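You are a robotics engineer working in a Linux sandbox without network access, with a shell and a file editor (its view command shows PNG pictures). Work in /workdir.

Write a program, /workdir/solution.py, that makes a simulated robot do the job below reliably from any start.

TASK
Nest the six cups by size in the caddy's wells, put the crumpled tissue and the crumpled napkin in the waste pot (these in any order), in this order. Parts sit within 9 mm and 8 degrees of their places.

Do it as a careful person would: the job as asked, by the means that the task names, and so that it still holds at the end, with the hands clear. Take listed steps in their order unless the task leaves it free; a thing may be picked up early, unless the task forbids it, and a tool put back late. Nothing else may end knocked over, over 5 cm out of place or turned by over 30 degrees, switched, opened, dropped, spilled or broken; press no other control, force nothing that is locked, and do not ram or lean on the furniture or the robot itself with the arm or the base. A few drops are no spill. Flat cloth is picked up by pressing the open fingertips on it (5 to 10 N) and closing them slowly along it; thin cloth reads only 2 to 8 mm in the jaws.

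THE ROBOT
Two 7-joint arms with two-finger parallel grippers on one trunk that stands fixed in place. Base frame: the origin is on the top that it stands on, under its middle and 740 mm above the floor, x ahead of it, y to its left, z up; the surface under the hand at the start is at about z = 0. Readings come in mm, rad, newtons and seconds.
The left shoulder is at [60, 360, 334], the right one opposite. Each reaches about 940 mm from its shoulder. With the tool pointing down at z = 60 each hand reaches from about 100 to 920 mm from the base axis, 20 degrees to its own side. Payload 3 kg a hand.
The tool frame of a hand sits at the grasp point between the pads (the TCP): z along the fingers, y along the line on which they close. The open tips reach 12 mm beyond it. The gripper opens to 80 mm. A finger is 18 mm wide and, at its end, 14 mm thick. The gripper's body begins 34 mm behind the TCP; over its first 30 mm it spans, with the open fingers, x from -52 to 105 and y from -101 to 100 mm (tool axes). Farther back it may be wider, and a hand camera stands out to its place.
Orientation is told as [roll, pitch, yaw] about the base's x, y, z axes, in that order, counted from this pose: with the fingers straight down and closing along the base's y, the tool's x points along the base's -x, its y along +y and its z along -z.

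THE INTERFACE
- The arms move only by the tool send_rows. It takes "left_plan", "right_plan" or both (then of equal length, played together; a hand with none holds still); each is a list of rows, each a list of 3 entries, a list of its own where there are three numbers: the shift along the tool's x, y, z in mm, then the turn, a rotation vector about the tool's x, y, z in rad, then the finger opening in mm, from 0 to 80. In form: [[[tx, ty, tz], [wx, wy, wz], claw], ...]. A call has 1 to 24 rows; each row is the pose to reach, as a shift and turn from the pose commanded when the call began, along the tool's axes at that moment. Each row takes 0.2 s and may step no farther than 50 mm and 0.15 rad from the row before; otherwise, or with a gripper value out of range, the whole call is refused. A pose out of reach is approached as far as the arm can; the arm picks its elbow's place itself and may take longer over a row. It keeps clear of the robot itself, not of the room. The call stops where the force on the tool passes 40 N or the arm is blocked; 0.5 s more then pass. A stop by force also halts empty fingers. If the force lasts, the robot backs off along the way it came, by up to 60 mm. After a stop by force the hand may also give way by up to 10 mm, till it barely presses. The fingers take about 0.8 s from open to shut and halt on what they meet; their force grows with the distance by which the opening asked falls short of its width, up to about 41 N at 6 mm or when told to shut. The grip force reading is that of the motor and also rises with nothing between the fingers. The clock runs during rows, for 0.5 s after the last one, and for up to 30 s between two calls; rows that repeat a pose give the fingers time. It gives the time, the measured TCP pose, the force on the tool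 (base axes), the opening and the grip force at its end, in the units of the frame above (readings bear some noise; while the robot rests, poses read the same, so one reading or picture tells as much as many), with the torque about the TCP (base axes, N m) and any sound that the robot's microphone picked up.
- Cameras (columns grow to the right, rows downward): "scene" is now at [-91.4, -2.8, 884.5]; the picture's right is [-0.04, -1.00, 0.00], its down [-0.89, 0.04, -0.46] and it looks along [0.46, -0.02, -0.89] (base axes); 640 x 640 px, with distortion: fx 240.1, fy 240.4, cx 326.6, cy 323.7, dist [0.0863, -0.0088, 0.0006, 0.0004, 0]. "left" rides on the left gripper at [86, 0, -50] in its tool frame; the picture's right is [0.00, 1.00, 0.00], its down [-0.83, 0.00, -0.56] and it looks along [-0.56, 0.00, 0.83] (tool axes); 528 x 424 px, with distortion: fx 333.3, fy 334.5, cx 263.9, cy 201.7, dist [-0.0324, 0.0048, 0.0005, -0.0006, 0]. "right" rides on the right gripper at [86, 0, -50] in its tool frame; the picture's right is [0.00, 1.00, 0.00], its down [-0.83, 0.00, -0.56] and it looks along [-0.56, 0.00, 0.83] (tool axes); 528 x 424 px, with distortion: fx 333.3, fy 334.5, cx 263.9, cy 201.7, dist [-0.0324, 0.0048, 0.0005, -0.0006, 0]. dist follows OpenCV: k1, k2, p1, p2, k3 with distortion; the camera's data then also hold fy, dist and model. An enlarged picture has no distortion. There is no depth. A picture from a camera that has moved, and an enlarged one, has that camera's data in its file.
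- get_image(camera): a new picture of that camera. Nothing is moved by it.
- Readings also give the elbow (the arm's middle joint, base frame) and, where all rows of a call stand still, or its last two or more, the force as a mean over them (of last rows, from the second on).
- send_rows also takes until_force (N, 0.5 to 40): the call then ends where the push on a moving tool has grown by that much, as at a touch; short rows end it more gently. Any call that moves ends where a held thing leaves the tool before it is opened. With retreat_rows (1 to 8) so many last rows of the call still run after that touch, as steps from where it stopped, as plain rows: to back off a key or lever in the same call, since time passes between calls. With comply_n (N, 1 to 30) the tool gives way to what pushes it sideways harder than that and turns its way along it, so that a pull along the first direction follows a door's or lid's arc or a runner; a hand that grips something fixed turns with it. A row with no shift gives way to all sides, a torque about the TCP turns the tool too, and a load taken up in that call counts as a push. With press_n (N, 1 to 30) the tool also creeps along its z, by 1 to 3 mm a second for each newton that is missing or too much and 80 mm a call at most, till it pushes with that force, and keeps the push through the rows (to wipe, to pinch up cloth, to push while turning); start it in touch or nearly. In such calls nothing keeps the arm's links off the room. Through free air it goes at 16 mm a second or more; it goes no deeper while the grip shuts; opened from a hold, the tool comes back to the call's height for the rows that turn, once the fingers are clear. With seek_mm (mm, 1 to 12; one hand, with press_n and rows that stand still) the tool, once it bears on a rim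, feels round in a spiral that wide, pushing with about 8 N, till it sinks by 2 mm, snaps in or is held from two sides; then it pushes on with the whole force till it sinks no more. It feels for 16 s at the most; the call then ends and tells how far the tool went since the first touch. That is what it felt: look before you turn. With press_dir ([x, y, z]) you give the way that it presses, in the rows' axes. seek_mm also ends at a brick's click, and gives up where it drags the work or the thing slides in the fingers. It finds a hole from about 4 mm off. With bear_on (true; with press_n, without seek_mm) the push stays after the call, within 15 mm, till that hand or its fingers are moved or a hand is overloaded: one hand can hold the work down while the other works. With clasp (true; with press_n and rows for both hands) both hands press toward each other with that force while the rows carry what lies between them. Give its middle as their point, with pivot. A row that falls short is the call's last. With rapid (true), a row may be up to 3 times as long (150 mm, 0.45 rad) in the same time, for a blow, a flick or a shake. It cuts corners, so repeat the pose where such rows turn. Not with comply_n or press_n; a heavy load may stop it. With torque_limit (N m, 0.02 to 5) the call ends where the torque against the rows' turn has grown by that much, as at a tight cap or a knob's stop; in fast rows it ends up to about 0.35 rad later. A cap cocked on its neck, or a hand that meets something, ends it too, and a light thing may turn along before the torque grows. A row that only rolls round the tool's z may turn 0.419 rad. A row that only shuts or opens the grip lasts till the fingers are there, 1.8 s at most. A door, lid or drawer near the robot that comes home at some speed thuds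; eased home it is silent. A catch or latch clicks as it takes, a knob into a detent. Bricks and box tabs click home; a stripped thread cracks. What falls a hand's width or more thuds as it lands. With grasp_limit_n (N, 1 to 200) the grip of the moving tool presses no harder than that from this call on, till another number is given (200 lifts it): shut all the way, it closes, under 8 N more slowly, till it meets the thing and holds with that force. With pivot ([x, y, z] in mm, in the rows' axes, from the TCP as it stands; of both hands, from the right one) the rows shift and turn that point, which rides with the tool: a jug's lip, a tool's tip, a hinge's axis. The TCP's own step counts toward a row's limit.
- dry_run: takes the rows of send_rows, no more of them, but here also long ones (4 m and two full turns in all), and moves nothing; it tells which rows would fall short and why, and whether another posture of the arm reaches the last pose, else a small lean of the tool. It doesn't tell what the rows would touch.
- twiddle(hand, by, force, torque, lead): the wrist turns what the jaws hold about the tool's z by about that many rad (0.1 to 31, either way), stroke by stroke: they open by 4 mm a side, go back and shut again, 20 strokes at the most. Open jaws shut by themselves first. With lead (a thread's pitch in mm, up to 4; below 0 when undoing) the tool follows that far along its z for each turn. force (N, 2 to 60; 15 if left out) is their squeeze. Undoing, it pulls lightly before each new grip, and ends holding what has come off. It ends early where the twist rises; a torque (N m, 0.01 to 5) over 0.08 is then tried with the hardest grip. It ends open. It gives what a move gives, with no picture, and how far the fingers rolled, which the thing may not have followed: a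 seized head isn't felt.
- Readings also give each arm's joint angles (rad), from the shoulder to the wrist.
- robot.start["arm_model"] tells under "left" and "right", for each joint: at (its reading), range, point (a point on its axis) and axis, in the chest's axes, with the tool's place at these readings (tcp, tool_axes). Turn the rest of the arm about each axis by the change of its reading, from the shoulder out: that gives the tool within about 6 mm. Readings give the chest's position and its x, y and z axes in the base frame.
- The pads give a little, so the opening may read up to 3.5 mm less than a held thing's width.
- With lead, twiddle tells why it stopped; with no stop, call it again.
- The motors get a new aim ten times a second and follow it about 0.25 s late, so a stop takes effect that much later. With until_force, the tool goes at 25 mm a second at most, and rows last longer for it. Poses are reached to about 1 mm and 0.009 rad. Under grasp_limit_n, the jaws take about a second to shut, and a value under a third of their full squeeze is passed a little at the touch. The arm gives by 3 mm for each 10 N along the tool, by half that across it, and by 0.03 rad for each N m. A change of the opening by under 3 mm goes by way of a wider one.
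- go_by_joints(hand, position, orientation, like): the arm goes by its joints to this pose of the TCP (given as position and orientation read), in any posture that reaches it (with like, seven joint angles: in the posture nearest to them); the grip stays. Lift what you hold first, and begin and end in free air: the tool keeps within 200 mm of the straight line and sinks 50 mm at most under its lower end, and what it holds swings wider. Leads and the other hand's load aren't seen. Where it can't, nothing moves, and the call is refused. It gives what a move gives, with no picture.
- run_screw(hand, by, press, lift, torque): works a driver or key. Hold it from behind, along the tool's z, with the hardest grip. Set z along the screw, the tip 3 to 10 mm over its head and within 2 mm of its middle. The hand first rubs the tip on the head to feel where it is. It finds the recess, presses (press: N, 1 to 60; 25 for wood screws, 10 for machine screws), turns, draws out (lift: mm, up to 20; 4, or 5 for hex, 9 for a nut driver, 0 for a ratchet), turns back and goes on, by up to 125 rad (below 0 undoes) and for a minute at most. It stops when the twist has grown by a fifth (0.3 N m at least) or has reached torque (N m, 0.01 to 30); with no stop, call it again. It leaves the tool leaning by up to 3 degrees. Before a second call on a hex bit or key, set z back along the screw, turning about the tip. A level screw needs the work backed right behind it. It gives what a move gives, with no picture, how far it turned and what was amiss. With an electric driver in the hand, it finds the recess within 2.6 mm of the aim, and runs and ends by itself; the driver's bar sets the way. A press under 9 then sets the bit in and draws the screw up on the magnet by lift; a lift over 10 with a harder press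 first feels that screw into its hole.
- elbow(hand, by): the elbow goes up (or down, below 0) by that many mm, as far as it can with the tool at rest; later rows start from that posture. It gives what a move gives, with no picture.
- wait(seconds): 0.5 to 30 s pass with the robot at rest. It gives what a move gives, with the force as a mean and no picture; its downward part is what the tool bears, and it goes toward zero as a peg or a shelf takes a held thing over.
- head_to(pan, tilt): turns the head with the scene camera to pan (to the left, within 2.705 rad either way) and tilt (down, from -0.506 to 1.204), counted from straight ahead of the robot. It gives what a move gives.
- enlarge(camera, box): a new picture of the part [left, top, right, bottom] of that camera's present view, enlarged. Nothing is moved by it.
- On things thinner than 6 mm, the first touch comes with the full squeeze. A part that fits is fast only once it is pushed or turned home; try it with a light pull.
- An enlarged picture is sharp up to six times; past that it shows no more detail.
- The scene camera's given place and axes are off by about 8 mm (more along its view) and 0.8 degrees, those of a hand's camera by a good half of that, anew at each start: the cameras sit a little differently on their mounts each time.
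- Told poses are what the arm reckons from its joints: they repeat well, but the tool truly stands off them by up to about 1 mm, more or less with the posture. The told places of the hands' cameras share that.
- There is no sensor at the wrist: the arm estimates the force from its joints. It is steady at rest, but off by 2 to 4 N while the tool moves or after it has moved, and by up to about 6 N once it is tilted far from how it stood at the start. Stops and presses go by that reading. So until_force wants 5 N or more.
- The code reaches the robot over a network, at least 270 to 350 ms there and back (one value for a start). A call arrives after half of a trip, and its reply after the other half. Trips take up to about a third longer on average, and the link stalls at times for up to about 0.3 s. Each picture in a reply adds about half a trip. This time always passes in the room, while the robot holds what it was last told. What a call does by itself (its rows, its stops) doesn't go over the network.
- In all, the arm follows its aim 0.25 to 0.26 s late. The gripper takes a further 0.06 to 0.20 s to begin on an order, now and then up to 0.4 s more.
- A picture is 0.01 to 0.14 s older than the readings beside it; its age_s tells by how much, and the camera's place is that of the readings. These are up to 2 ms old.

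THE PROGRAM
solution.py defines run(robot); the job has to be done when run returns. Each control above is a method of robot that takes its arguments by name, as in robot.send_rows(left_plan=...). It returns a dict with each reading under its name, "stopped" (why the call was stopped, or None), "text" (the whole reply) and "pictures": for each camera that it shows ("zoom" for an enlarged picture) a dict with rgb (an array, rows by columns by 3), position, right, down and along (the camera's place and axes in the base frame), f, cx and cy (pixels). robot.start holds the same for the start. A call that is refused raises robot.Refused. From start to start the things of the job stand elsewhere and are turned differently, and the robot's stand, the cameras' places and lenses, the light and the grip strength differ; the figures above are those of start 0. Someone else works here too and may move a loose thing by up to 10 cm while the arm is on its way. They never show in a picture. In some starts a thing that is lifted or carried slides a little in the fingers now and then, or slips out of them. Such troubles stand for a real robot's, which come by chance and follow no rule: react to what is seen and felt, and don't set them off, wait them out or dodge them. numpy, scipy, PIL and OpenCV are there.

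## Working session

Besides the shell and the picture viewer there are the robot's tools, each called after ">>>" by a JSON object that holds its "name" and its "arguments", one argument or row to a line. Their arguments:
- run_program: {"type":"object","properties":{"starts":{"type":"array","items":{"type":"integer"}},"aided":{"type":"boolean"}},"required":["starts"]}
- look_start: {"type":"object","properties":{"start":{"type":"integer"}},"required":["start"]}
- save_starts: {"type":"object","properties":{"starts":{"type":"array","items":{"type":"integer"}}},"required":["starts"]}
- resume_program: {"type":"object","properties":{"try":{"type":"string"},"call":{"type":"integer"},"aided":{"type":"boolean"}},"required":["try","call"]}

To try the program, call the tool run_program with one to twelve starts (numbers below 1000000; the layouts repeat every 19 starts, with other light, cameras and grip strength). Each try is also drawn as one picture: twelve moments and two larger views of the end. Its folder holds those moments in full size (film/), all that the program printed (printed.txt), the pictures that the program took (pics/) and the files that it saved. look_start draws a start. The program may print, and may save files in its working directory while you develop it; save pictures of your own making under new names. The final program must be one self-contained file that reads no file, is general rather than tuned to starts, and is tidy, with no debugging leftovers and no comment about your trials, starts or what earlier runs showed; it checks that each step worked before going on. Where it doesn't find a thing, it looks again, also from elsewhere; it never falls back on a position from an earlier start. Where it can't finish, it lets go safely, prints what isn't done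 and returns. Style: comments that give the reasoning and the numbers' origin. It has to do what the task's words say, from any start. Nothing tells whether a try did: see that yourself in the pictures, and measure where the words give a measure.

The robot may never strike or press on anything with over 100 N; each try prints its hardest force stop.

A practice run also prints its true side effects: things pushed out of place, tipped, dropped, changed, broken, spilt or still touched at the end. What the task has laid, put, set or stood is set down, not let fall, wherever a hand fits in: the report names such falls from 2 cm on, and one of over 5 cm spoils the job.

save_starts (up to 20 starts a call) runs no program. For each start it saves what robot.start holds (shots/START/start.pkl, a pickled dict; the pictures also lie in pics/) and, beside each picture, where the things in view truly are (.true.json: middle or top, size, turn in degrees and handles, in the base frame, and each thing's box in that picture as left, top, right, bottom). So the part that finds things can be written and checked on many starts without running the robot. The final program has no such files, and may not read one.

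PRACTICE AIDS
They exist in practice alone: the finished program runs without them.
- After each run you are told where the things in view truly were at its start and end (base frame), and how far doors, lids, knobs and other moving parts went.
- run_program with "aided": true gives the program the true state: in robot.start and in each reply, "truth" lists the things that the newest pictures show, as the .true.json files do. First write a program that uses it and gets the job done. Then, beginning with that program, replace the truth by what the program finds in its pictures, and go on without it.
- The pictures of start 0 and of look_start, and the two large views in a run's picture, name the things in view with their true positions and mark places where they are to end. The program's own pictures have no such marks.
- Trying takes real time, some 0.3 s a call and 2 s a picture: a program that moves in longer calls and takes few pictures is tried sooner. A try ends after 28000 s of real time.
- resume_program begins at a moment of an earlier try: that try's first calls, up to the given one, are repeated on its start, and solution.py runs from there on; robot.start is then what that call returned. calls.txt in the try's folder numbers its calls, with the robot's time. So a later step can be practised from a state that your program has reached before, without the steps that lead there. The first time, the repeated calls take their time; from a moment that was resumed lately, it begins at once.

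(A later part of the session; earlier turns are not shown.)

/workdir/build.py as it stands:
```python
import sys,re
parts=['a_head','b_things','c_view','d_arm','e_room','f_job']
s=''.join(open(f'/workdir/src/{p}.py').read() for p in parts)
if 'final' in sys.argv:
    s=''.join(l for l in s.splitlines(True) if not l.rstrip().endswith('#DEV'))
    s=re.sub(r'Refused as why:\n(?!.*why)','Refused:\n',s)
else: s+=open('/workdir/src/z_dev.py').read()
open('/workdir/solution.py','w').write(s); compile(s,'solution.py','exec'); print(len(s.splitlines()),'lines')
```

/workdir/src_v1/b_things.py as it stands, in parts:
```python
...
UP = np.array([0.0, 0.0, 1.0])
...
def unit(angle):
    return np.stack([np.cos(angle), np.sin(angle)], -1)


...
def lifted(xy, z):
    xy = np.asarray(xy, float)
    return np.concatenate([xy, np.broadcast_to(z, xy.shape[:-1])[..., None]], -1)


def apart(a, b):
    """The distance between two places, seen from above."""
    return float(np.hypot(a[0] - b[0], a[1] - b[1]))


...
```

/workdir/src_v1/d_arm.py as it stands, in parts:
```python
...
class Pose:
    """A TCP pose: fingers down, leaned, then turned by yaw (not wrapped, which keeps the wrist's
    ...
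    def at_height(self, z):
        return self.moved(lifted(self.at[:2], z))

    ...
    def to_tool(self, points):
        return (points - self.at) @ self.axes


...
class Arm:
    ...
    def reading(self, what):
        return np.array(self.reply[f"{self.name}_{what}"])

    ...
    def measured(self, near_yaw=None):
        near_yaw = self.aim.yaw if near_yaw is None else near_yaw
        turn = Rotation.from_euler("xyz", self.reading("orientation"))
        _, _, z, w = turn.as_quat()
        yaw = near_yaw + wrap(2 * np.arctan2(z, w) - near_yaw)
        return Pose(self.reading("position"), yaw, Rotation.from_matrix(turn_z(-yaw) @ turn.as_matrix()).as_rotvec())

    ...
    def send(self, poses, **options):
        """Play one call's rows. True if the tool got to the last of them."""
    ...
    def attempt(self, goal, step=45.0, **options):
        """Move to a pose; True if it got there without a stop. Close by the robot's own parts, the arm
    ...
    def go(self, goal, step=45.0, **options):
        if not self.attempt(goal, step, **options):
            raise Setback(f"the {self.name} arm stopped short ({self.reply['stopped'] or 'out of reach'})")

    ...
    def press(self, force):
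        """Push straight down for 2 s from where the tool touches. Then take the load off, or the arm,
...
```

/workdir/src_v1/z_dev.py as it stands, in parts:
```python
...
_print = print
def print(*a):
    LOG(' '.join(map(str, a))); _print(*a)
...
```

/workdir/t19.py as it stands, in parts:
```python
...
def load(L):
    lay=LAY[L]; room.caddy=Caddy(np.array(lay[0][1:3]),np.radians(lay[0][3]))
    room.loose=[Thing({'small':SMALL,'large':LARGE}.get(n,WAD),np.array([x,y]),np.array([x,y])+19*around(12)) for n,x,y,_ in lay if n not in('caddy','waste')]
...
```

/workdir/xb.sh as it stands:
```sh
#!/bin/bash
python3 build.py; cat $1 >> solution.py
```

```bash
cd /workdir; for s in 30026 30028; do echo == $s; sed -n '/plan .* large cup/,$p' runs/080_start$s/log.txt | grep -vE "dry |survey|seen large|wad" | cut -c1-230; done
```

```text
== 30026
 262.0 #131 plan left large cup at [577. 172.] cost 0.6 pick yaw -2.62 lean 0.00 room 36 place yaw -2.62 lean [0. 0.] z 165 room 45 refusals 0 spot None
 274.7 #134 ring again ((0.88), (44.3)) of 1.00
 278.9 #137 ring again ((0.73), (45.0)) of 0.69
 288.9 #141 rim contrast 1.68
 288.9 #141 spread gap 52.8 bias -1.0
 291.0 #143 rim contrast 1.67
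 291.0 #143 hold slid 0.0 gap 52.8
 297.4 #146 rim contrast 1.69
 297.4 #146 hold slid 0.5 gap 52.8
 297.4 #146 mouth (([287.4, -82.3]), ([-0.9,  1.4]), (0.25), (0.67))
 300.2 #148 rim contrast 1.64
 300.2 #148 hold slid 0.0 gap 53.0
 300.2 #148 mouth (([285.4, -83.4]), ([-2. , -1.1]), (0.75), (0.47))
 303.4 #150 short left goal [287.4 -82.3 163.5] now [287.1 -82.4 198.5]: stopped in row 3 (left hand): the force on the tool changed by as much as was asked; the commanded pose now lies on the row's line, as far along as the tool 
 303.4 #150 early stop 35.0
 305.9 #152 short left goal [287.4 -82.3 163.5] now [287.4 -81.7 189.9]: stopped in row 2 (left hand): the force on the tool changed by as much as was asked; the commanded pose now lies on the row's line, as far along as the tool 
 305.9 #152 seated short 26.4 force [-0.3 -2.  -0.4]
 305.9 #152 move setback: the large cup doesn't go into its place
 308.2 #154 plan left large cup at [575. 172.] cost 4.3 pick yaw -2.62 lean -0.00 room 210 place yaw -2.62 lean [0. 0.] z 151 room 103 refusals 0 spot [480. -40.]
 316.8 #158 short left goal [480. -40. 150.] now [479.8 -40.3 150.6]: stopped in row 4 (left hand): the force on the tool changed by as much as was asked; the commanded pose now lies on the row's line, as far along as the tool got
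 318.4 #159 Setback: the large cup doesn't go into its place.
 329.2 #165 caddy score scene 1.38
 337.9 #168 stack off [-0.9  1.5] rim over [23. 14.  5.]
 337.9 #168 recount small cup 3
 340.5 #171 recount large cup 0
 349.3 #176 caddy score scene 1.38
 349.3 #177 plan right large cup at [483. -40.] cost 0.8 pick yaw 0.26 lean 0.15 room 120 place yaw 0.26 lean [0.   0.15] z 166 room 46 refusals 0 spot None
 358.5 #179 ring again ((0.98), (44.6)) of 1.00
 362.6 #182 ring again ((0.7), (45.0)) of 0.69
 372.4 #186 rim contrast 1.72
 372.4 #186 spread gap 53.4 bias -1.0
 374.6 #188 rim contrast 1.73
 374.6 #188 hold slid 0.5 gap 53.4
 380.0 #191 rim contrast 1.78
 380.0 #191 hold slid 0.0 gap 53.4
 380.0 #191 mouth (([286.4, -82.9]), ([-1.9,  0.8]), (-0.25), (0.64))
 382.7 #193 rim contrast 1.77
 382.7 #193 hold slid 0.5 gap 53.4
 382.7 #193 mouth (([286.3, -83.1]), ([-0.1, -0.1]), (0.0), (0.46))
 387.0 #195 seated short 1.0 force [0.2 1.7 3.1]
 390.5 #198 stack off [-1.   0.5] rim over [  0.9 -12.1 -25.1]
 397.2 #202 caddy score scene 1.20
 402.9 #204 plan left large cup at [ 333. -247.] cost 0.7 pick yaw -2.09 lean 0.00 room 45 place yaw -2.09 lean [0. 0.] z 178 room 41 refusals 0 spot None
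 409.0 #206 ring again ((0.87), (44.8)) of 1.00
 413.4 #209 ring again ((0.69), (45.3)) of 0.70
 423.4 #213 rim contrast 1.67
 423.4 #213 spread gap 53.6 bias -0.5
 425.5 #215 rim contrast 1.66
 425.5 #215 hold slid -0.5 gap 53.6
 430.6 #218 rim contrast 1.78
 430.6 #218 hold slid -1.5 gap 53.6
 430.6 #218 mouth (([287. , -81.8]), ([-1.2,  1.9]), (0.0), (0.51))
 432.1 #220 rim contrast 1.75
 432.1 #220 hold slid 0.5 gap 53.6
 432.1 #220 mouth (([287. , -82.1]), ([ 0. , -0.2]), (0.25), (0.51))
 441.0 #222 short left goal [287.  -81.8 177.5] now [287.4 -82.6 183.9]: stopped in row 10 (left hand): the force on the tool changed by as much as was asked; the commanded pose now lies on the row's line, as far along as the tool
 441.0 #222 seated short 6.4 force [-0.4 -1.6  2.3]
 443.8 #223 short left goal [287.4 -82.6 183.9] now [287.3 -84.3 174.9]: None
 443.8 #223 under load z 174.9 force [-3.   1.4 30. ]
 444.8 #224 pressed z 175.2 to -2.3 force [-1.1 -2.   9.8]
 448.4 #227 stack off [ 0.3 -0.2] rim over [ 11.4  -1.6 -14.6]
 457.6 #232 caddy score scene 1.19
 465.3 #235 plan left large cup at [106. 142.] cost 4.9 pick yaw -1.05 lean 0.30 room 131 place yaw -1.57 lean [0.  0.3] z 194 room 33 refusals 1 spot None
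 471.0 #237 ring again ((0.76), (44.6)) of 1.00
 476.0 #240 ring again ((0.68), (45.0)) of 0.62
 485.9 #244 rim contrast 1.61
 485.9 #244 spread gap 53.8 bias -4.5
 488.0 #246 rim contrast 1.64
 488.0 #246 hold slid -5.0 gap 53.8
 494.1 #249 rim contrast 1.52
 494.1 #249 hold slid 0.5 gap 53.8
 494.1 #249 mouth (([287.5, -81.2]), ([-0.8,  2.5]), (0.0), (0.44))
 495.7 #251 rim contrast 1.61
 495.7 #251 hold slid -0.5 gap 53.8
 495.7 #251 mouth (([287.6, -80.9]), ([0.1, 0.2]), (-0.25), (0.41))
 504.2 #253 short left goal [287.5 -81.2 187.8] now [287.5 -81.2 196.7]: stopped in row 10 (left hand): the force on the tool changed by as much as was asked; the commanded pose now lies on the row's line, as far along as the tool
 504.2 #253 seated short 8.9 force [-0.6 -0.6  1.9]
 507.0 #254 short left goal [287.5 -81.2 196.7] now [288.1 -84.5 189.3]: None
 507.0 #254 under load z 189.3 force [-1.6  2.2 30. ]
 508.1 #255 pressed z 189.5 to 1.7 force [-0.1 -3.6  3.1]
 511.7 #258 stack off [-0.5 -0.3] rim over [24.1 11.1 -1.9]
 518.7 #262 caddy score scene 1.18
 549.6 #277 caddy score right 0.91
 558.6 #282 pot edge 22 points, [1.4  2.12]
 564.3 #285 pot gap 34.0 z 52.9 short -0.6 off [-0.4 -0.2 -0.2]
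 571.4 #290 pot change [4028, 3002, 2276, 1749]
 579.9 #295 caddy score scene 1.16
 610.4 #312 caddy score left 1.17
 619.5 #317 pot edge 10 points, [1.39 2.14]
 624.8 #320 pot gap 34.2 z 57.1 short 0.3 off [0.3 0.5 0.2]
 631.8 #325 pot change [2912, 1866, 1108, 548]
 639.8 #330 caddy score scene 1.15
 646.1 #333 stack off [-0.9  1.8] rim over [24. 15.  6.]
 646.1 #333 recount small cup 3
 648.7 #336 stack off [-0.7  1.7] rim over [25. 12. -1.]
 648.7 #336 recount large cup 3
 655.6 #338 The job is done.
== 30028
 290.4 #146 plan right large cup at [ 392. -212.] cost 0.6 pick yaw 0.52 lean 0.15 room 131 place yaw 0.52 lean [0.   0.15] z 166 room 52 refusals 0 spot None
 299.4 #148 ring again ((0.83), (44.6)) of 1.00
 303.5 #151 ring again ((0.61), (44.8)) of 0.68
 313.5 #155 rim contrast 1.51
 313.5 #155 spread gap 53.9 bias 0.5
 315.6 #157 rim contrast 1.51
 315.6 #157 hold slid 0.5 gap 53.9
 322.0 #160 rim contrast 1.70
 322.0 #160 hold slid 0.0 gap 53.9
 322.0 #160 mouth (([260. , 137.3]), ([-1.1,  0. ]), (-0.25), (0.62))
 324.7 #162 rim contrast 1.60
 324.7 #162 hold slid 1.0 gap 53.9
 324.7 #162 mouth (([260.8, 137.6]), ([0.8, 0.4]), (0.25), (0.46))
 329.4 #164 short right goal [260.  137.3 165.8] now [259.9 136.9 166.7]: stopped in row 5 (right hand): the force on the tool changed by as much as was asked; the commanded pose now lies on the row's line, as far along as the too
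 329.4 #164 seated short 0.9 force [ 0.5 -1.5  3.7]
 333.1 #167 stack off [-0.2 -0.7] rim over [  0.8 -12.2 -25.2]
 340.7 #171 caddy score scene 1.15
 340.7 #172 plan left large cup at [470. 273.] cost 1.7 pick yaw -1.31 lean 0.30 room 93 place yaw -0.79 lean [0.  0.3] z 181 room 33 refusals 0 spot None
 350.6 #174 ring again ((1.0), (44.6)) of 1.00
 355.1 #177 ring again ((0.64), (44.6)) of 0.64
 365.0 #181 rim contrast 1.67
 365.0 #181 spread gap 54.2 bias 0.5
 367.2 #183 rim contrast 1.69
 367.2 #183 hold slid 0.0 gap 54.2
 372.9 #186 rim contrast 1.68
 372.9 #186 hold slid 7.5 gap 54.2
 372.9 #186 mouth (([259.3, 136.1]), ([-1.9, -1.1]), (0.25), (0.49))
 374.5 #188 rim contrast 1.78
 374.5 #188 hold slid -6.5 gap 54.2
 374.5 #188 mouth (([259.5, 135.9]), ([ 0.2, -0.2]), (0.5), (0.48))
 383.4 #190 short left goal [259.3 136.1 181.1] now [259.4 136.  185.5]: stopped in row 11 (left hand): the force on the tool changed by as much as was asked; the commanded pose now lies on the row's line, as far along as the tool
 383.4 #190 seated short 4.4 force [0.8 0.5 1.4]
 386.9 #193 stack off [0.5 0.3] rim over [17.5  4.5 -8.5]
 393.1 #197 caddy score scene 1.13
 399.6 #223 plan left large cup at [228. 325.] cost 7.1 pick yaw -0.00 lean 0.55 room 39 place yaw 0.00 lean [0.   0.55] z 154 room 124 refusals 0 spot [440.   0.]
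 411.5 #225 ring again ((0.82), (44.6)) of 0.96
 416.0 #228 ring again ((0.59), (44.8)) of 0.57
 425.8 #231 spread gap 53.5 bias None
 427.5 #233 hold slid None gap 53.9
 440.4 #238 short left goal [440.   0. 153.] now [4.404e+02 1.000e-01 1.557e+02]: stopped in row 4 (left hand): the force on the tool changed by as much as was asked; the commanded pose now lies on the row's line, as far along as 
 450.2 #244 caddy score scene 1.13
 450.2 #245 plan right large cup at [435.   0.] cost 0.5 pick yaw 0.52 lean 0.00 room 68 place yaw 0.52 lean [0. 0.] z 191 room 41 refusals 0 spot None
 459.6 #247 ring again ((1.0), (44.6)) of 1.00
 464.2 #250 ring again ((0.7), (44.8)) of 0.71
 474.3 #254 rim contrast 1.65
 474.3 #254 spread gap 53.9 bias 0.5
 476.4 #256 rim contrast 1.65
 476.4 #256 hold slid 0.5 gap 53.9
 482.2 #259 rim contrast 1.70
 482.2 #259 hold slid 0.0 gap 53.9
 482.2 #259 mouth (([261.8, 137.4]), ([0.6, 0.1]), (1.0), (0.47))
 483.7 #261 rim contrast 1.68
 483.7 #261 hold slid 0.0 gap 53.9
 483.7 #261 mouth (([262.4, 136.4]), ([ 0.6, -1. ]), (0.5), (0.49))
 492.3 #263 short right goal [261.8 137.4 189.6] now [261.1 137.6 200.2]: stopped in row 10 (right hand): the force on the tool changed by as much as was asked; the commanded pose now lies on the row's line, as far along as the to
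 492.3 #263 seated short 10.6 force [ 1.1 -0.5  2.5]
 495.1 #264 under load z 199.3 force [-2.5 -4.1 31.1]
 496.1 #265 pressed z 199.5 to 9.9 force [-0.6  0.8  9.7]
 499.8 #268 move setback: the large cup isn't seen in its stack
 499.8 #268 Setback: the large cup isn't seen in its stack.
 507.2 #272 caddy score scene 1.15
 517.1 #275 stack off [-1.9  1.1] rim over [21.7 12.7  3.7]
 517.1 #275 recount small cup 3
 519.7 #278 stack off [-0.1 -0.5] rim over [34. 21.  8.]
 519.7 #278 recount large cup 3
 527.1 #282 caddy score scene 1.15
 527.1 #284 caddy score scene 1.14
 577.0 #309 caddy score left 0.91
 585.9 #314 pot edge 22 points, [1.49 1.73]
 591.4 #317 pot gap 35.7 z 52.6 short 0.1 off [ 0.7  0.  -0.7]
 598.2 #322 pot change [2916, 1876, 1210, 682]
 607.1 #327 caddy score scene 1.13
 641.8 #344 caddy score left 1.12
 652.3 #350 pot edge 10 points, [1.64 1.76]
 657.6 #353 pot gap 33.2 z 56.9 short -0.1 off [-0.  -0.2 -0.2]
 664.7 #358 pot change [2643, 1820, 1313, 1074]
 675.7 #363 caddy score scene 1.12
 682.6 #366 stack off [-1.8  1. ] rim over [21.9 12.9  3.9]
 682.6 #366 recount small cup 3
 685.1 #369 stack off [ 0.  -0.3] rim over [33.7 20.7  7.7]
 685.1 #369 recount large cup 3
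 692.5 #371 The job is done.
```

```bash
cd /workdir; python3 - <<'E'
import numpy as np, json, glob
P=np.array([(13,16),(130,13),(18,13),(129,12),(-121,16),(3,13),(54,10),(-18,13),(55,14),(-13,17),(-127,14),(-126,12),(144,13),(-136,12),(-93,16),(-19,13),(51,16),(130,16),(-121,13),(-104,16),(-18,10),(46,13),(-150,17),(-61,18),(138,16),(-86,16),(145,13),(159,15)],float)
for N in range(6,41):
    p=360/N; d=abs((P[:,0]+p/2)%p-p/2); c=np.corrcoef(d,P[:,1])[0,1]
    if abs(c)>0.3: print(N,round(c,2))
f=sorted(glob.glob('shots/*/pics/*scene*.true.json')+glob.glob('shots/*/*.true.json'))[0]
print(f); print(open(f).read()[:2500])
E
grep -n "def count_stack" -A32 src/c_view.py; ls start0/pics
```

```text
20 0.52
24 -0.35
29 -0.45
30 -0.36
31 -0.35
37 0.33
39 0.37
40 0.66
shots/0/pics/000_scene.true.json
{"time_s": 0.0, "things": [{"name": "cup caddy", "centre": [268.0, 17.0, 35.0], "size": [250.0, 112.0, 69.0], "yaw": -105.0, "tilt": 0, "foot_top_z": [0.0, 69.0], "box": [286, 326, 355, 364]}, {"name": "small used cup", "centre": [232.0, -232.0, 34.0], "size": [62.0, 59.0, 68.0], "yaw": 120.0, "tilt": 0, "foot_top_z": [0.0, 68.0], "box": [380, 336, 398, 356]}, {"name": "small used cup", "centre": [483.0, 203.0, 34.0], "size": [62.0, 59.0, 68.0], "yaw": -9.0, "tilt": 0, "foot_top_z": [0.0, 68.0], "box": [266, 286, 281, 305]}, {"name": "small used cup", "centre": [417.0, -82.0, 34.0], "size": [62.0, 59.0, 68.0], "yaw": -69.0, "tilt": 0, "foot_top_z": [0.0, 68.0], "box": [336, 296, 352, 316]}, {"name": "large used cup", "centre": [273.0, 249.0, 78.0], "size": [93.0, 93.0, 155.0], "yaw": 168.0, "tilt": 0, "foot_top_z": [0.0, 155.0], "box": [237, 318, 270, 354]}, {"name": "large used cup", "centre": [445.0, 329.0, 78.0], "size": [93.0, 93.0, 155.0], "yaw": 38.0, "tilt": 0, "foot_top_z":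 [0.0, 155.0], "box": [220, 278, 253, 316]}, {"name": "large used cup", "centre": [427.0, -258.0, 78.0], "size": [93.0, 93.0, 155.0], "yaw": -11.0, "tilt": 0, "foot_top_z": [0.0, 155.0], "box": [377, 275, 406, 313]}, {"name": "crumpled tissue", "centre": [282.0, -323.0, 14.0], "size": [41.0, 35.0, 27.0], "yaw": 74.0, "tilt": 0, "foot_top_z": [0.0, 28.0], "box": [402, 332, 413, 341]}, {"name": "waste pot", "top": [247.0, -61.0, 14.0], "size": [70.0, 90.0], "yaw": -105.0}, {"name": "crumpled napkin", "centre": [263.0, 416.0, 12.0], "size": [39.0, 35.0, 24.0], "yaw": -51.0, "tilt": 0, "foot_top_z": [0.0, 24.0], "box": [211, 346, 222, 356]}]}
175:def count_stack(view, size, well):
176-    """How many cups are nested in a well, from the height of the top rim; 0 if none is seen.
177-    Seen from above, the top rim is whole, while the lower ones show by 0.65 at most."""
178-    tops = BOARD_TOP + size.height + size.pitch * np.arange(size.count)
179-    rings = [trace_ring(view, well, size.radius, top, 8.0, 0.75) for top in tops]
180-    rings = [ring for ring in rings if ring and apart(ring.centre, well) < 9]
181-    if not rings:
182-        return 0
183-    rim = min(rings, key=lambda ring: abs(ring.radius - size.radius)).centre
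184-    over = rim[2] - tops - 2.5   # a cup may stick up to 5 mm short of its seat, but never goes below it
185-    LOG('stack off %s rim over %s' % ((rim[:2] - well).round(1), (rim[2] - tops).round(1)))  #DEV
186-    return 1 + int(abs(over).argmin()) if abs(over).min() < 6.5 else 0
187-
188-
189-def find_held_rim(view, size, near):
190-    """The height of a held cup's rim, from the third of it that faces the camera; None if unclear.
191-    The fingers keep it in place sideways."""
192-    toward = view.position - near
193-    spokes = unit(np.arctan2(toward[1], toward[0]) + np.linspace(-1.05, 1.05, 21))
194-    # Any lower, it would be off the fingertips; and 16 under it, a large cup has a stripe that looks alike.
195-    middles = near + np.arange(-12, 8, 0.5)[:, None] * UP
196-    scores = gaussian_filter1d(bead_scores(view, spokes, middles, size.radius).mean(0), 1.0)
197-    LOG('rim contrast %.2f' % scores.max(), 2)  #DEV
198-    return middles[scores.argmax(), 2] if scores.max() > 1.2 else None   # a rim scores 1.6
199-
200-
201-def find_caddy(view, known=None):
202-    """The caddy, or None. The pattern is wood inside the board's outline and none outside, and the pot's
203-    black top edge with lighter things beside it. A hand camera shows only a part of it, where dark cups
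204-    could pass for the pot of a caddy turned round; so it seeks no farther than a known one may be moved."""
205-    low, high = (known.at - 120, known.at + 120) if known else TABLE
206-    yaws = known.yaw + np.arange(-7, 8) / 10 if known else np.arange(0, 2 * np.pi, 0.1)
207-    step, reach = 5.0, 150.0   # the reach takes in the board at any yaw
000_left.json
000_left.png
000_right.json
000_right.png
000_scene.json
000_scene.png
```

>>> {"name": "look_start", "arguments": {
  "start": 30028
}}

```text
time_s: 0.0
left_position: [566.5, 275.4, 269.5]
left_orientation: [0.0, 0.0, 0.0]
left_force: [0.0, 0.0, 0.0]
left_moment: [0.0, 0.0, 0.0]
left_finger_gap: 80.1
left_finger_force: 0.0
left_joint angles: [0.089, -0.026, 0.077, 2.272, 0.003, 0.895, 0.164]
left_elbow: [133.1, 346.9, 651.8]
right_position: [632.2, -242.1, 251.1]
right_orientation: [0.0, 0.0, 0.0]
right_force: [0.0, 0.0, 0.0]
right_moment: [0.0, 0.0, 0.0]
right_finger_gap: 80.1
right_finger_force: 0.1
right_joint angles: [0.127, 0.195, 0.079, 2.035, -0.019, 0.913, 0.215]
right_elbow: [200.1, -335.8, 628.0]
chest position: [-0.1, -0.1, 334.0]
chest axes: [[1.0, 0.0, 0.0], [0.0, 1.0, 0.0], [0.0, 0.0, 1.0]]
head pan, tilt: [0.171, 1.072]
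pictures: runs/081_start30028/pics/000_scene.png, runs/081_start30028/pics/000_right.png, runs/081_start30028/pics/000_left.png
```

```bash
cd /workdir; python3 - <<'E'
from PIL import Image
a=Image.open('runs/081_start30028/pics/000_scene.png'); print(a.size)
b=Image.open('runs/080_start30028/film.png'); print(b.size)
m=Image.new('RGB',(1500,760))
m.paste(a.crop((120,230,620,430)).resize((1500,600),Image.LANCZOS),(0,0))
m.save('m.png')
b.crop((0,600,1280,1000)).resize((1920,600),Image.LANCZOS).save('m2.png')
E
```

```text
(640, 640)
(1280, 1000)
```

View /workdir/m.png

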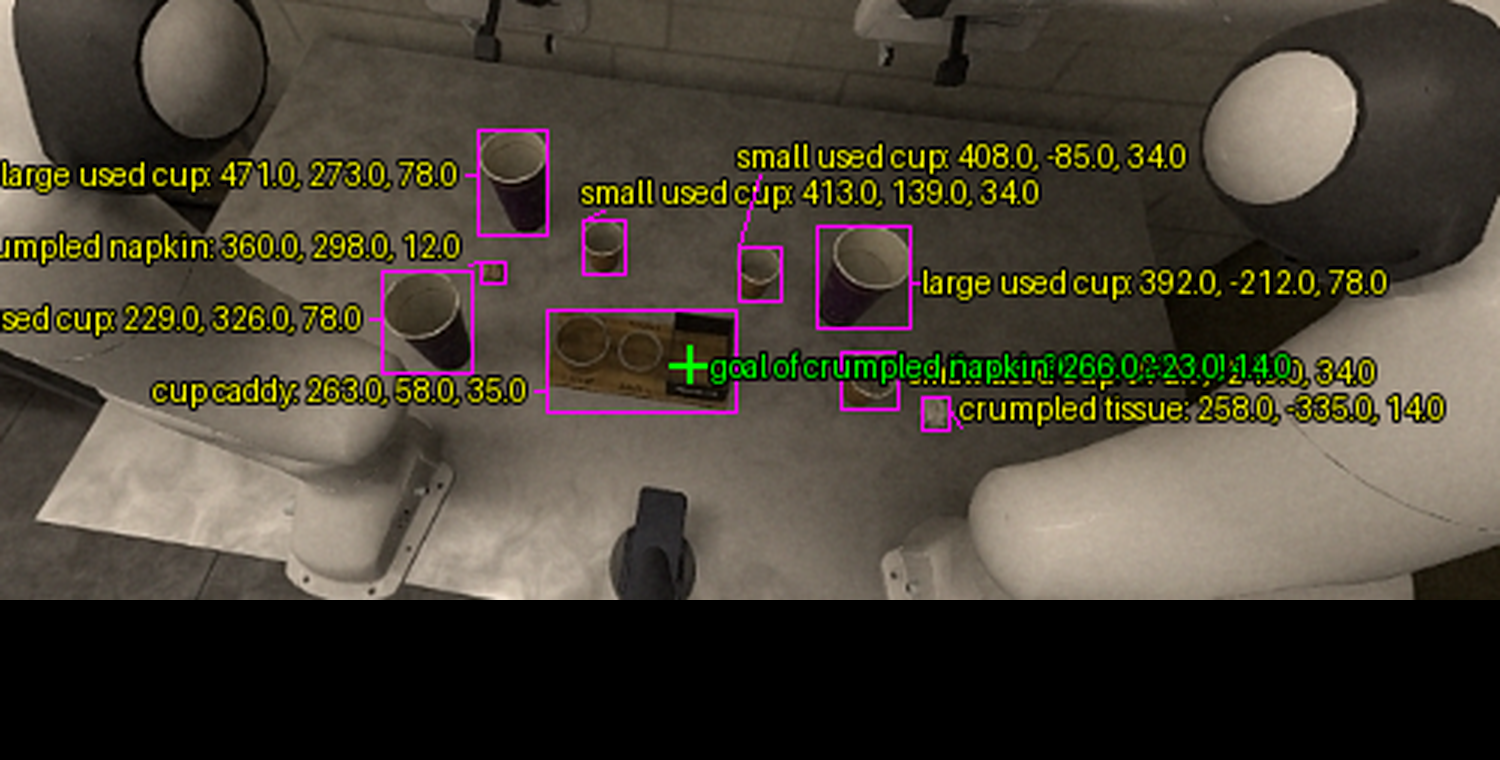

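```bash
cd /workdir; awk '$2>368 && $2<388' runs/080_start30028/calls.txt; cat > x22.py <<'E'

def run(robot):
    arm = Arm(robot, 'left'); arm.opening = 58.5
    start = arm.aim
    def cups():
        r = robot.get_image(camera='left')
        return sorted((o['foot_top_z'][0], o['yaw'], o['tilt']) for o in r.get('truth', []) if 'large' in o['name'] and apart(o['centre'], start.at) < 30)
    at = np.array([259.3, 136.1, 172.0])
    arm.go(Pose(at + 22 * UP, start.yaw, start.lean), step=20.0)
    for k in range(12):
        pose = Pose(at, start.yaw + 0.035 * k, start.lean)
        arm.attempt(pose.at_height(192.0), step=20.0)
        up = cups()
        arm.attempt(pose, step=20.0, until_force=7)
        _print(k, 'z %.1f' % arm.measured().at[2], 'F', arm.reading('force')[2], 'up', up, 'down', cups())
        arm.attempt(arm.aim.at_height(192.0), step=20.0)
E
./xb.sh x22.py
```

```text
184 370.1 s send_rows
185 372.9 s send_rows
186 373.2 s get_image
187 374.5 s send_rows
188 374.8 s get_image
189 376.1 s send_rows
190 383.4 s send_rows
191 384.9 s send_rows
192 386.9 s send_rows
193 387.2 s get_image
1578 lines
```

>>> {"name": "resume_program", "arguments": {
  "try": "080_start30028",
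  "call": 189,
  "aided": true
}}

```text
start 30028: the program ran to its end; ended at 434 s after 61 calls; force stops 0; side effects: returned cup is still touched; picture: runs/082_start30028/film.png
truly, at the start (base frame, mm): cup caddy middle [263.0, 58.0, 35.0], turned -88.0 degrees; small used cup middle [272.0, -240.0, 34.0], turned -179.0 degrees; small used cup middle [413.0, 139.0, 34.0], turned -71.0 degrees; small used cup middle [408.0, -85.0, 34.0], turned 35.0 degrees; large used cup middle [229.0, 326.0, 78.0], turned -122.0 degrees; large used cup middle [471.0, 273.0, 78.0], turned -89.0 degrees; large used cup middle [392.0, -212.0, 78.0], turned 92.0 degrees; crumpled tissue middle [258.0, -335.0, 14.0], turned 167.0 degrees; waste pot top [266.0, -23.0, 14.0], turned -88.0 degrees; crumpled napkin middle [360.0, 298.0, 12.0], turned 111.0 degrees
truly, at the end (base frame, mm): cup caddy middle [263.0, 58.0, 35.0], turned -88.0 degrees; small used cup middle [261.0, 59.0, 58.0], turned 121.0 degrees; small used cup middle [261.0, 59.0, 48.0], turned -75.0 degrees; small used cup middle [261.0, 59.0, 69.0], turned 10.0 degrees; large used cup middle [229.0, 326.0, 78.0], turned -122.0 degrees; large used cup middle [259.0, 137.0, 115.0], turned -38.0 degrees; large used cup middle [259.0, 137.0, 98.0], turned 113.0 degrees; crumpled tissue middle [258.0, -335.0, 14.0], turned 167.0 degrees; waste pot top [266.0, -23.0, 14.0], turned -88.0 degrees; crumpled napkin middle [360.0, 298.0, 12.0], turned 111.0 degrees
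0 z 185.6 F 1.6 up [(14.0, 91.0, 0), (38.0, -59.0, 0)] down [(14.0, 91.0, 0), (32.0, -59.0, 0)]
1 z 185.8 F 1.9 up [(19.0, 93.0, 1), (37.0, -58.0, 1)] down [(14.0, 93.0, 1), (31.0, -58.0, 1)]
2 z 185.9 F 1.6 up [(20.0, 95.0, 0), (38.0, -55.0, 0)] down [(14.0, 95.0, 0), (32.0, -55.0, 0)]
3 z 185.9 F 2.3 up [(20.0, 97.0, 0), (38.0, -54.0, 0)] down [(14.0, 97.0, 0), (32.0, -54.0, 0)]
4 z 185.6 F 1.9 up [(20.0, 99.0, 0), (38.0, -51.0, 0)] down [(14.0, 99.0, 0), (32.0, -51.0, 0)]
5 z 185.7 F 1.7 up [(20.0, 101.0, 0), (38.0, -50.0, 0)] down [(14.0, 101.0, 0), (32.0, -50.0, 0)]
6 z 185.9 F 0.6 up [(20.0, 103.0, 1), (38.0, -47.0, 1)] down [(14.0, 103.0, 1), (31.0, -47.0, 1)]
7 z 185.6 F 1.6 up [(20.0, 105.0, 0), (37.0, -45.0, 0)] down [(14.0, 105.0, 0), (32.0, -45.0, 0)]
8 z 185.6 F 3.2 up [(20.0, 107.0, 0), (38.0, -44.0, 0)] down [(14.0, 107.0, 0), (32.0, -44.0, 0)]
9 z 185.9 F 2.0 up [(19.0, 109.0, 1), (37.0, -41.0, 1)] down [(14.0, 109.0, 1), (31.0, -41.0, 1)]
10 z 185.7 F 2.6 up [(20.0, 111.0, 0), (38.0, -39.0, 0)] down [(14.0, 111.0, 0), (32.0, -39.0, 0)]
11 z 185.7 F 2.0 up [(20.0, 113.0, 0), (37.0, -38.0, 0)] down [(14.0, 113.0, 0), (32.0, -38.0, 0)]
```

```bash
cd /workdir; cat > x22.py <<'E'

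def run(robot):
    arm = Arm(robot, 'left'); arm.opening = 58.5
    start = arm.aim
    def cups(tag):
        r = robot.get_image(camera='left')
        _print(tag, 'z %.1f' % arm.measured().at[2], 'F', arm.reading('force')[2], sorted((o['foot_top_z'][0], o['yaw'], o['tilt']) for o in r.get('truth', []) if 'large' in o['name'] and apart(o['centre'], start.at) < 30), arm.reply['stopped'])
    at = np.array([259.3, 136.1, 182.0])   # nominal seat
    arm.go(Pose(at + 9 * UP, start.yaw, start.lean), step=20.0)
    cups('above')
    for k in range(13):
        z = 8 - k
        rows = [Pose(at + (z + 1) * UP, start.yaw + 0.14, start.lean)] * 2 + [Pose(at + (z + 1) * UP, start.yaw + 0.09, start.lean)] * 2 + [Pose(at + z * UP, start.yaw + 0.09, start.lean)] * 2 + [Pose(at + z * UP, start.yaw, start.lean)] * 2
        arm.send(rows)
        cups(z)
        if arm.reading('force')[2] > 9: break
E
./xb.sh x22.py
```

```text
1578 lines
```

>>> {"name": "resume_program", "arguments": {
  "try": "080_start30028",
  "call": 189,
  "aided": true
}}

```text
start 30028: the program ran to its end; ended at 406 s after 20 calls; force stops 0; side effects: returned cup is still touched; picture: runs/083_start30028/film.png
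truly, at the start (base frame, mm): cup caddy middle [263.0, 58.0, 35.0], turned -88.0 degrees; small used cup middle [272.0, -240.0, 34.0], turned -179.0 degrees; small used cup middle [413.0, 139.0, 34.0], turned -71.0 degrees; small used cup middle [408.0, -85.0, 34.0], turned 35.0 degrees; large used cup middle [229.0, 326.0, 78.0], turned -122.0 degrees; large used cup middle [471.0, 273.0, 78.0], turned -89.0 degrees; large used cup middle [392.0, -212.0, 78.0], turned 92.0 degrees; crumpled tissue middle [258.0, -335.0, 14.0], turned 167.0 degrees; waste pot top [266.0, -23.0, 14.0], turned -88.0 degrees; crumpled napkin middle [360.0, 298.0, 12.0], turned 111.0 degrees
truly, at the end (base frame, mm): cup caddy middle [263.0, 58.0, 35.0], turned -88.0 degrees; small used cup middle [261.0, 59.0, 58.0], turned 121.0 degrees; small used cup middle [261.0, 59.0, 48.0], turned -75.0 degrees; small used cup middle [261.0, 59.0, 69.0], turned 10.0 degrees; large used cup middle [229.0, 326.0, 78.0], turned -122.0 degrees; large used cup middle [260.0, 136.0, 108.0], turned -59.0 degrees; large used cup middle [260.0, 136.0, 91.0], turned 89.0 degrees; crumpled tissue middle [258.0, -335.0, 14.0], turned 167.0 degrees; waste pot top [266.0, -23.0, 14.0], turned -88.0 degrees; crumpled napkin middle [360.0, 298.0, 12.0], turned 111.0 degrees
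above z 190.6 F -0.6 [(14.0, 91.0, 0), (37.0, -59.0, 0)] None
8 z 189.7 F 0.4 [(14.0, 90.0, 0), (36.0, -59.0, 0)] None
7 z 189.3 F 0.2 [(14.0, 90.0, 0), (35.0, -59.0, 0)] None
6 z 187.8 F -0.6 [(14.0, 90.0, 0), (34.0, -59.0, 0)] None
5 z 187.6 F 0.3 [(14.0, 91.0, 0), (33.0, -59.0, 0)] None
4 z 185.9 F 0.1 [(14.0, 91.0, 0), (32.0, -59.0, 0)] None
3 z 184.6 F 0.7 [(14.0, 89.0, 0), (31.0, -60.0, 0)] None
2 z 184.6 F 2.6 [(14.0, 88.0, 0), (30.0, -60.0, 0)] None
1 z 184.3 F 6.1 [(14.0, 89.0, 0), (30.0, -60.0, 0)] None
0 z 184.2 F 9.7 [(13.0, 89.0, 0), (30.0, -59.0, 0)] None
```

```bash
cd /workdir; cat > x22.py <<'E'

def run(robot):
    arm = Arm(robot, 'left'); arm.opening = 58.5
    start = arm.aim
    def cups(tag):
        r = robot.get_image(camera='left')
        _print(tag, 'z %.1f' % arm.measured().at[2], 'F', arm.reading('force')[2], sorted((o['foot_top_z'][0], o['yaw'], o['tilt']) for o in r.get('truth', []) if 'large' in o['name'] and apart(o['centre'], start.at) < 30))
    at = np.array([259.3, 136.1, 182.0])   # nominal seat
    yaw = start.yaw + np.radians(6)
    arm.go(Pose(at + 40 * UP, yaw, start.lean), step=20.0)
    cups('above')
    arm.attempt(Pose(at - 6 * UP, yaw, start.lean), step=20.0, until_force=7)
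    cups('touch')
    arm.press(30.0)
    cups('pressed')
    p = arm.aim
    for k in range(3):
        rows = [Pose(p.at, p.yaw, p.lean + 0.04 * np.array([np.cos(a), np.sin(a), 0])) for a in np.arange(16) * np.pi / 4] + [p]
        arm.send(rows, press_n=20.0, press_dir=arm.aim.to_tool(arm.aim.at - UP).tolist())
        cups('rocked')
        p = arm.aim
E
./xb.sh x22.py
```

```text
1578 lines
```

>>> {"name": "resume_program", "arguments": {
  "try": "080_start30028",
  "call": 189,
  "aided": true
}}

```text
start 30028: the program ran to its end; ended at 401 s after 13 calls; force stops 0; side effects: returned cup is still touched; returned cup is still touched; picture: runs/084_start30028/film.png
truly, at the start (base frame, mm): cup caddy middle [263.0, 58.0, 35.0], turned -88.0 degrees; small used cup middle [272.0, -240.0, 34.0], turned -179.0 degrees; small used cup middle [413.0, 139.0, 34.0], turned -71.0 degrees; small used cup middle [408.0, -85.0, 34.0], turned 35.0 degrees; large used cup middle [229.0, 326.0, 78.0], turned -122.0 degrees; large used cup middle [471.0, 273.0, 78.0], turned -89.0 degrees; large used cup middle [392.0, -212.0, 78.0], turned 92.0 degrees; crumpled tissue middle [258.0, -335.0, 14.0], turned 167.0 degrees; waste pot top [266.0, -23.0, 14.0], turned -88.0 degrees; crumpled napkin middle [360.0, 298.0, 12.0], turned 111.0 degrees
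truly, at the end (base frame, mm): cup caddy middle [263.0, 58.0, 35.0], turned -88.0 degrees; small used cup middle [261.0, 59.0, 58.0], turned 121.0 degrees; small used cup middle [261.0, 59.0, 48.0], turned -75.0 degrees; small used cup middle [261.0, 59.0, 69.0], turned 9.0 degrees; large used cup middle [229.0, 326.0, 78.0], turned -122.0 degrees; large used cup middle [260.0, 136.0, 103.0], turned -54.0 degrees; large used cup middle [260.0, 136.0, 92.0], turned 90.0 degrees; crumpled tissue middle [258.0, -335.0, 14.0], turned 167.0 degrees; waste pot top [266.0, -23.0, 14.0], turned -88.0 degrees; crumpled napkin middle [360.0, 298.0, 12.0], turned 111.0 degrees
above z 221.7 F 0.0 [(14.0, 92.0, 0), (67.0, -53.0, 0)]
touch z 181.0 F 1.8 [(14.0, 91.0, 0), (27.0, -53.0, 0)]
pressed z 179.2 F 0.4 [(14.0, 91.0, 0), (25.0, -53.0, 0)]
rocked z 178.5 F 18.5 [(13.0, 91.0, 1), (25.0, -53.0, 1)]
rocked z 178.2 F 19.4 [(13.0, 91.0, 1), (25.0, -53.0, 1)]
rocked z 178.1 F 17.3 [(13.0, 90.0, 1), (25.0, -54.0, 1)]
```

```bash
cd /workdir; python3 - <<'E'
import pickle,glob,json,numpy as np
from PIL import Image
d='runs/080_start30028/'
P=pickle.load(open(d+'pics.pkl','rb'))
files=sorted(glob.glob(d+'pics/*.png'))[3:]
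print(len(P),len(files))
sel=[(p['n'],p['tags'][:4],f) for p,f in zip(P,files) if p['n'] in (148,151,155,167,174,177,181,186)]
for s in sel: print(s)
m=Image.new('RGB',(528*4,424*2))
for i,s in enumerate(sel): m.paste(Image.open(s[2]),(528*(i%4),424*(i//4)))
m.save('m.png')
E
```

```text
110 110
(148, ['picture', 'hand_view', 'confirm', 'approach'], 'runs/080_start30028/pics/181_right.png')
(151, ['picture', 'hand_view', 'confirm', 'take_aim'], 'runs/080_start30028/pics/184_right.png')
(155, ['picture', 'pick_cup', 'move', 'one_round'], 'runs/080_start30028/pics/188_right.png')
(167, ['picture', 'seat', 'nest', 'move'], 'runs/080_start30028/pics/202_right.png')
(174, ['picture', 'hand_view', 'confirm', 'approach'], 'runs/080_start30028/pics/210_left.png')
(177, ['picture', 'hand_view', 'confirm', 'take_aim'], 'runs/080_start30028/pics/213_left.png')
(181, ['picture', 'pick_cup', 'move', 'one_round'], 'runs/080_start30028/pics/217_left.png')
(186, ['picture', 'see_hold', 'nest', 'move'], 'runs/080_start30028/pics/223_left.png')
```

View /workdir/m.png

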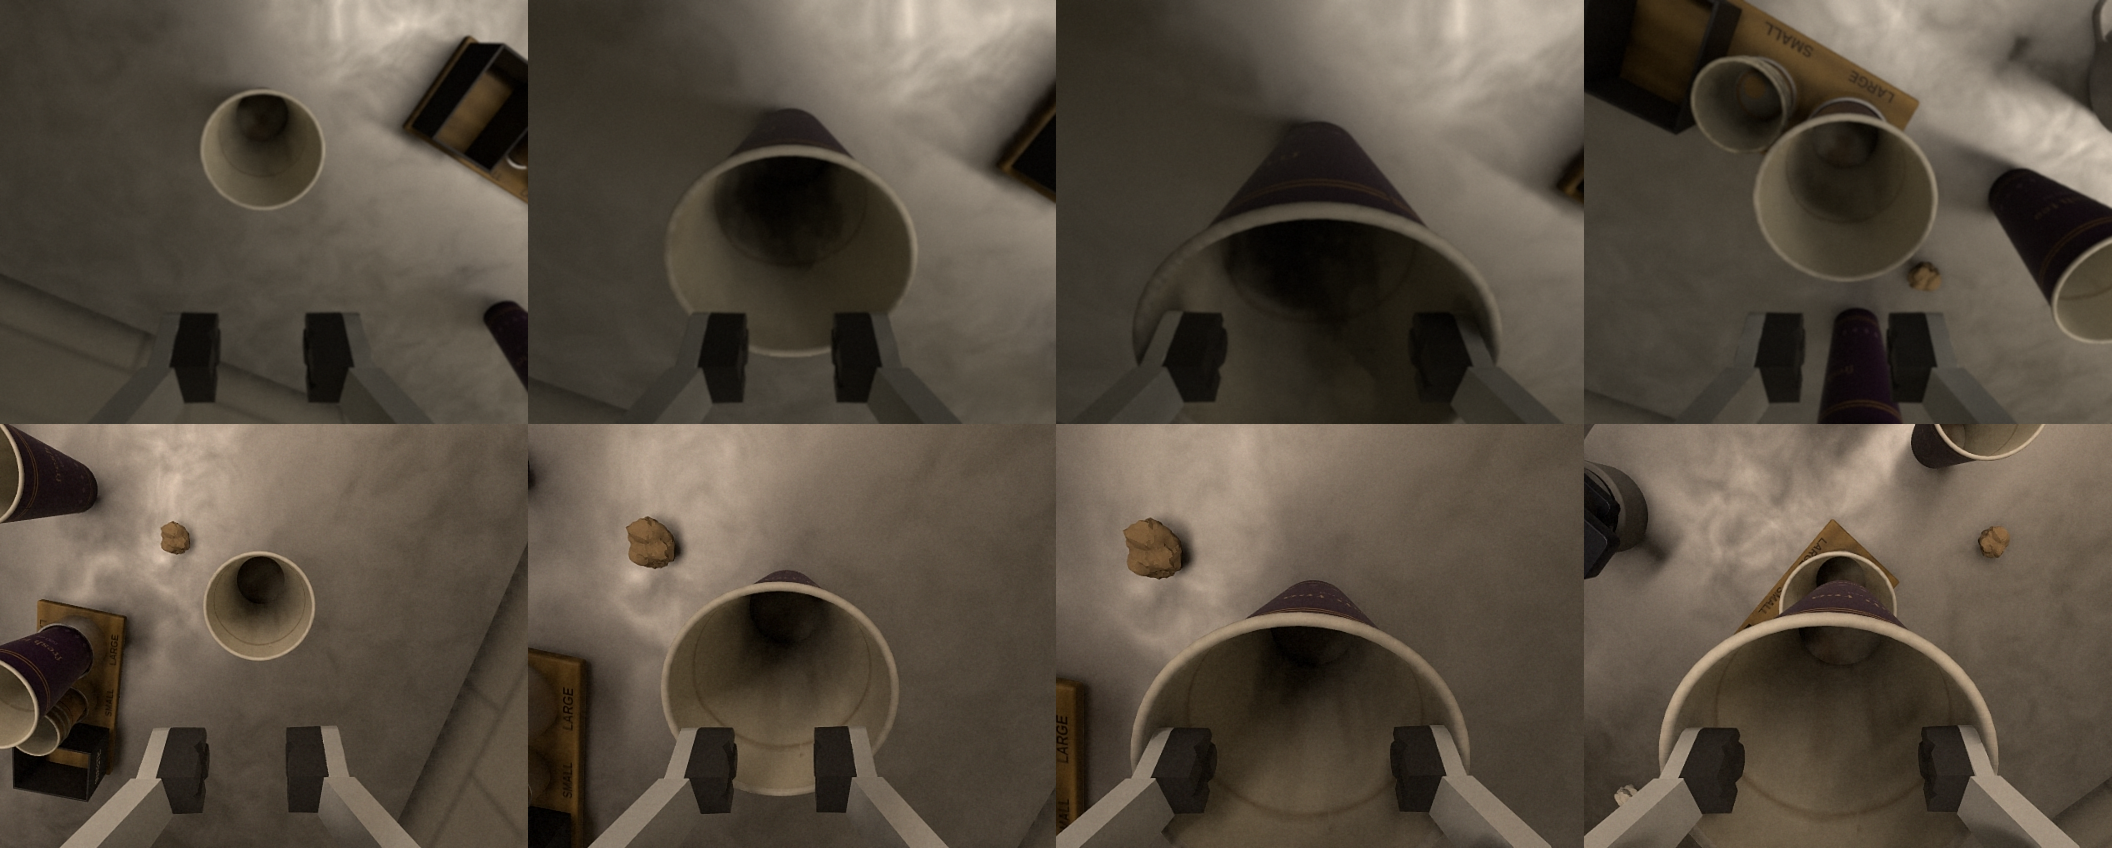

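```bash
cd /workdir; python3 - <<'E'
import glob,re
out=[]
for f in sorted(glob.glob('runs/06[3-9]*/log.txt')+glob.glob('runs/070*/log.txt')+glob.glob('runs/080*/log.txt')):
    for l in open(f):
        m=re.search(r'plan (\w+) large cup.*?lean (\S+)',l)
        if m: lean=m[2]
        m=re.search(r'seated short (\S+)',l)
        if m: s=float(m[1])
        m=re.search(r'pressed z \S+ to (\S+)',l)
        if m: out.append((round(s-float(m[1]),1),s,lean,f.split('/')[1][9:]))
print(len(out)); print(sorted(out))
E
cat > x22.py <<'E'

def run(robot):
    arm = Arm(robot, 'left'); arm.opening = 58.5
    start = arm.aim
    def cups(tag):
        r = robot.get_image(camera='left')
        _print(tag, 'z %.1f' % arm.measured().at[2], 'F', arm.reading('force'), sorted((o['foot_top_z'][0], o['yaw'], o['tilt']) for o in r.get('truth', []) if 'large' in o['name'] and apart(o['centre'], start.at) < 30), arm.reply['stopped'])
    at = np.array([259.3, 136.1, 182.0])   # nominal seat
    arm.attempt(Pose(at - 6 * UP, start.yaw, start.lean), step=20.0, until_force=7)
    cups('touch')
    def pressed(rows, n, tag):
        arm.send(rows, press_n=n, press_dir=arm.aim.to_tool(arm.aim.at - UP).tolist()); cups(tag)
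    p = arm.aim
    pressed([Pose(p.at, p.yaw + 0.05 * k, p.lean) for k in (0, 0, 1, 2, 3, 4, 5, 6, 6, 6)], 10.0, 'twist+ 10')
    p = arm.aim
    pressed([Pose(p.at, p.yaw - 0.05 * k, p.lean) for k in (0, 0, 1, 2, 3, 4, 5, 6, 6, 6)], 10.0, 'twist- 10')
    p = arm.aim
    pressed([Pose(p.at, p.yaw + 0.05 * k, p.lean) for k in (0, 0, 0, 0, 1, 2, 3, 4, 5, 6, 6, 6)], 28.0, 'twist+ 28')
    p = arm.aim
    pressed([Pose(p.at, p.yaw - 0.05 * k, p.lean) for k in (0, 0, 1, 2, 3, 4, 5, 6, 6, 6)], 28.0, 'twist- 28')
    p = arm.aim
    pressed([Pose(p.at, p.yaw, p.lean + 0.04 * np.array([np.cos(a), np.sin(a), 0])) for a in np.arange(16) * np.pi / 4] + [p], 25.0, 'rock')
    p = arm.aim
    pressed([Pose(p.at + lifted(3.0 * unit(a), 0.0), p.yaw, p.lean) for a in np.arange(16) * np.pi / 4] + [p], 25.0, 'stir')
E
./xb.sh x22.py
```

```text
72
[(0.4, 5.2, '0.30', '20022'), (0.4, 5.4, '0.30', '30013'), (0.7, 5.2, '0.30', '528'), (0.7, 7.7, '0.15', '30020'), (0.7, 10.6, '0.00', '30028'), (0.9, 5.2, '0.00', '556'), (1.0, 6.7, '0.30', '20013'), (1.2, 5.2, '0.00', '10543'), (1.2, 5.5, '0.30', '20015'), (1.2, 7.6, '0.00', '3532'), (1.3, 5.8, '0.15', '30031'), (1.3, 6.8, '0.15', '423'), (1.3, 10.2, '0.00', '425'), (1.6, 5.6, '0.00', '419'), (1.6, 5.8, '0.00', '1522'), (1.8, 5.0, '0.15', '30031'), (1.8, 6.7, '0.00', '525'), (1.9, 5.2, '-0.18', '530'), (1.9, 5.9, '0.00', '409'), (1.9, 7.0, '0.00', '520'), (1.9, 7.0, '0.15', '4533'), (1.9, 7.7, '0.00', '421'), (2.2, 5.3, '0.00', '408'), (2.2, 5.4, '0.00', '7536'), (2.6, 5.8, '0.00', '1522'), (2.7, 6.2, '0.00', '3532'), (2.7, 9.2, '0.00', '20015'), (2.7, 9.2, '0.15', '404'), (2.9, 5.2, '0.15', '410'), (3.1, 5.5, '0.00', '6535'), (3.1, 6.0, '0.00', '404'), (3.2, 6.2, '0.15', '6535'), (3.3, 5.1, '0.15', '8538'), (3.5, 5.4, '0.15', '527'), (3.5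, 8.0, '0.30', '405'), (3.6, 8.0, '0.15', '20012'), (3.7, 5.5, '0.15', '20007'), (3.9, 5.2, '0.00', '30013'), (3.9, 5.4, '-0.18', '12553'), (4.0, 6.0, '0.00', '423'), (4.2, 7.2, '-0.18', '412'), (4.3, 7.5, '0.15', '20007'), (4.4, 7.3, '0.15', '410'), (4.5, 6.3, '0.30', '20021'), (4.6, 7.6, '0.30', '528'), (4.8, 10.0, '0.00', '426'), (5.1, 6.0, '0.00', '407'), (5.1, 8.4, '0.00', '20009'), (5.2, 8.7, '0.15', '556'), (5.3, 5.6, '0.30', '509'), (5.3, 6.0, '0.30', '529'), (5.6, 6.7, '0.30', '523'), (5.7, 9.7, '0.30', '490'), (6.0, 6.0, '0.30', '407'), (6.2, 6.1, '0.15', '20014'), (6.5, 9.4, '0.15', '5534'), (6.6, 8.9, '0.30', '224'), (6.6, 9.7, '0.30', '20022'), (6.7, 6.3, '0.30', '409'), (6.8, 5.2, '0.15', '5534'), (6.9, 5.7, '0.30', '471'), (6.9, 8.2, '0.15', '537'), (7.1, 6.5, '0.30', '529'), (7.1, 11.9, '0.30', '409'), (7.2, 6.1, '0.15', '30024'), (7.2, 8.9, '0.30', '30026'), (7.3, 6.0, '-0.18', '526'), (7.3, 6.2, '0.30', '521'), (7.5, 5.8, '0.15', '406'), (7.6, 6.2, '0.30', '428'), (8.7, 6.4, '0.00', '30026'), (8.9, 6.3, '0.00', '424')]
1578 lines
```

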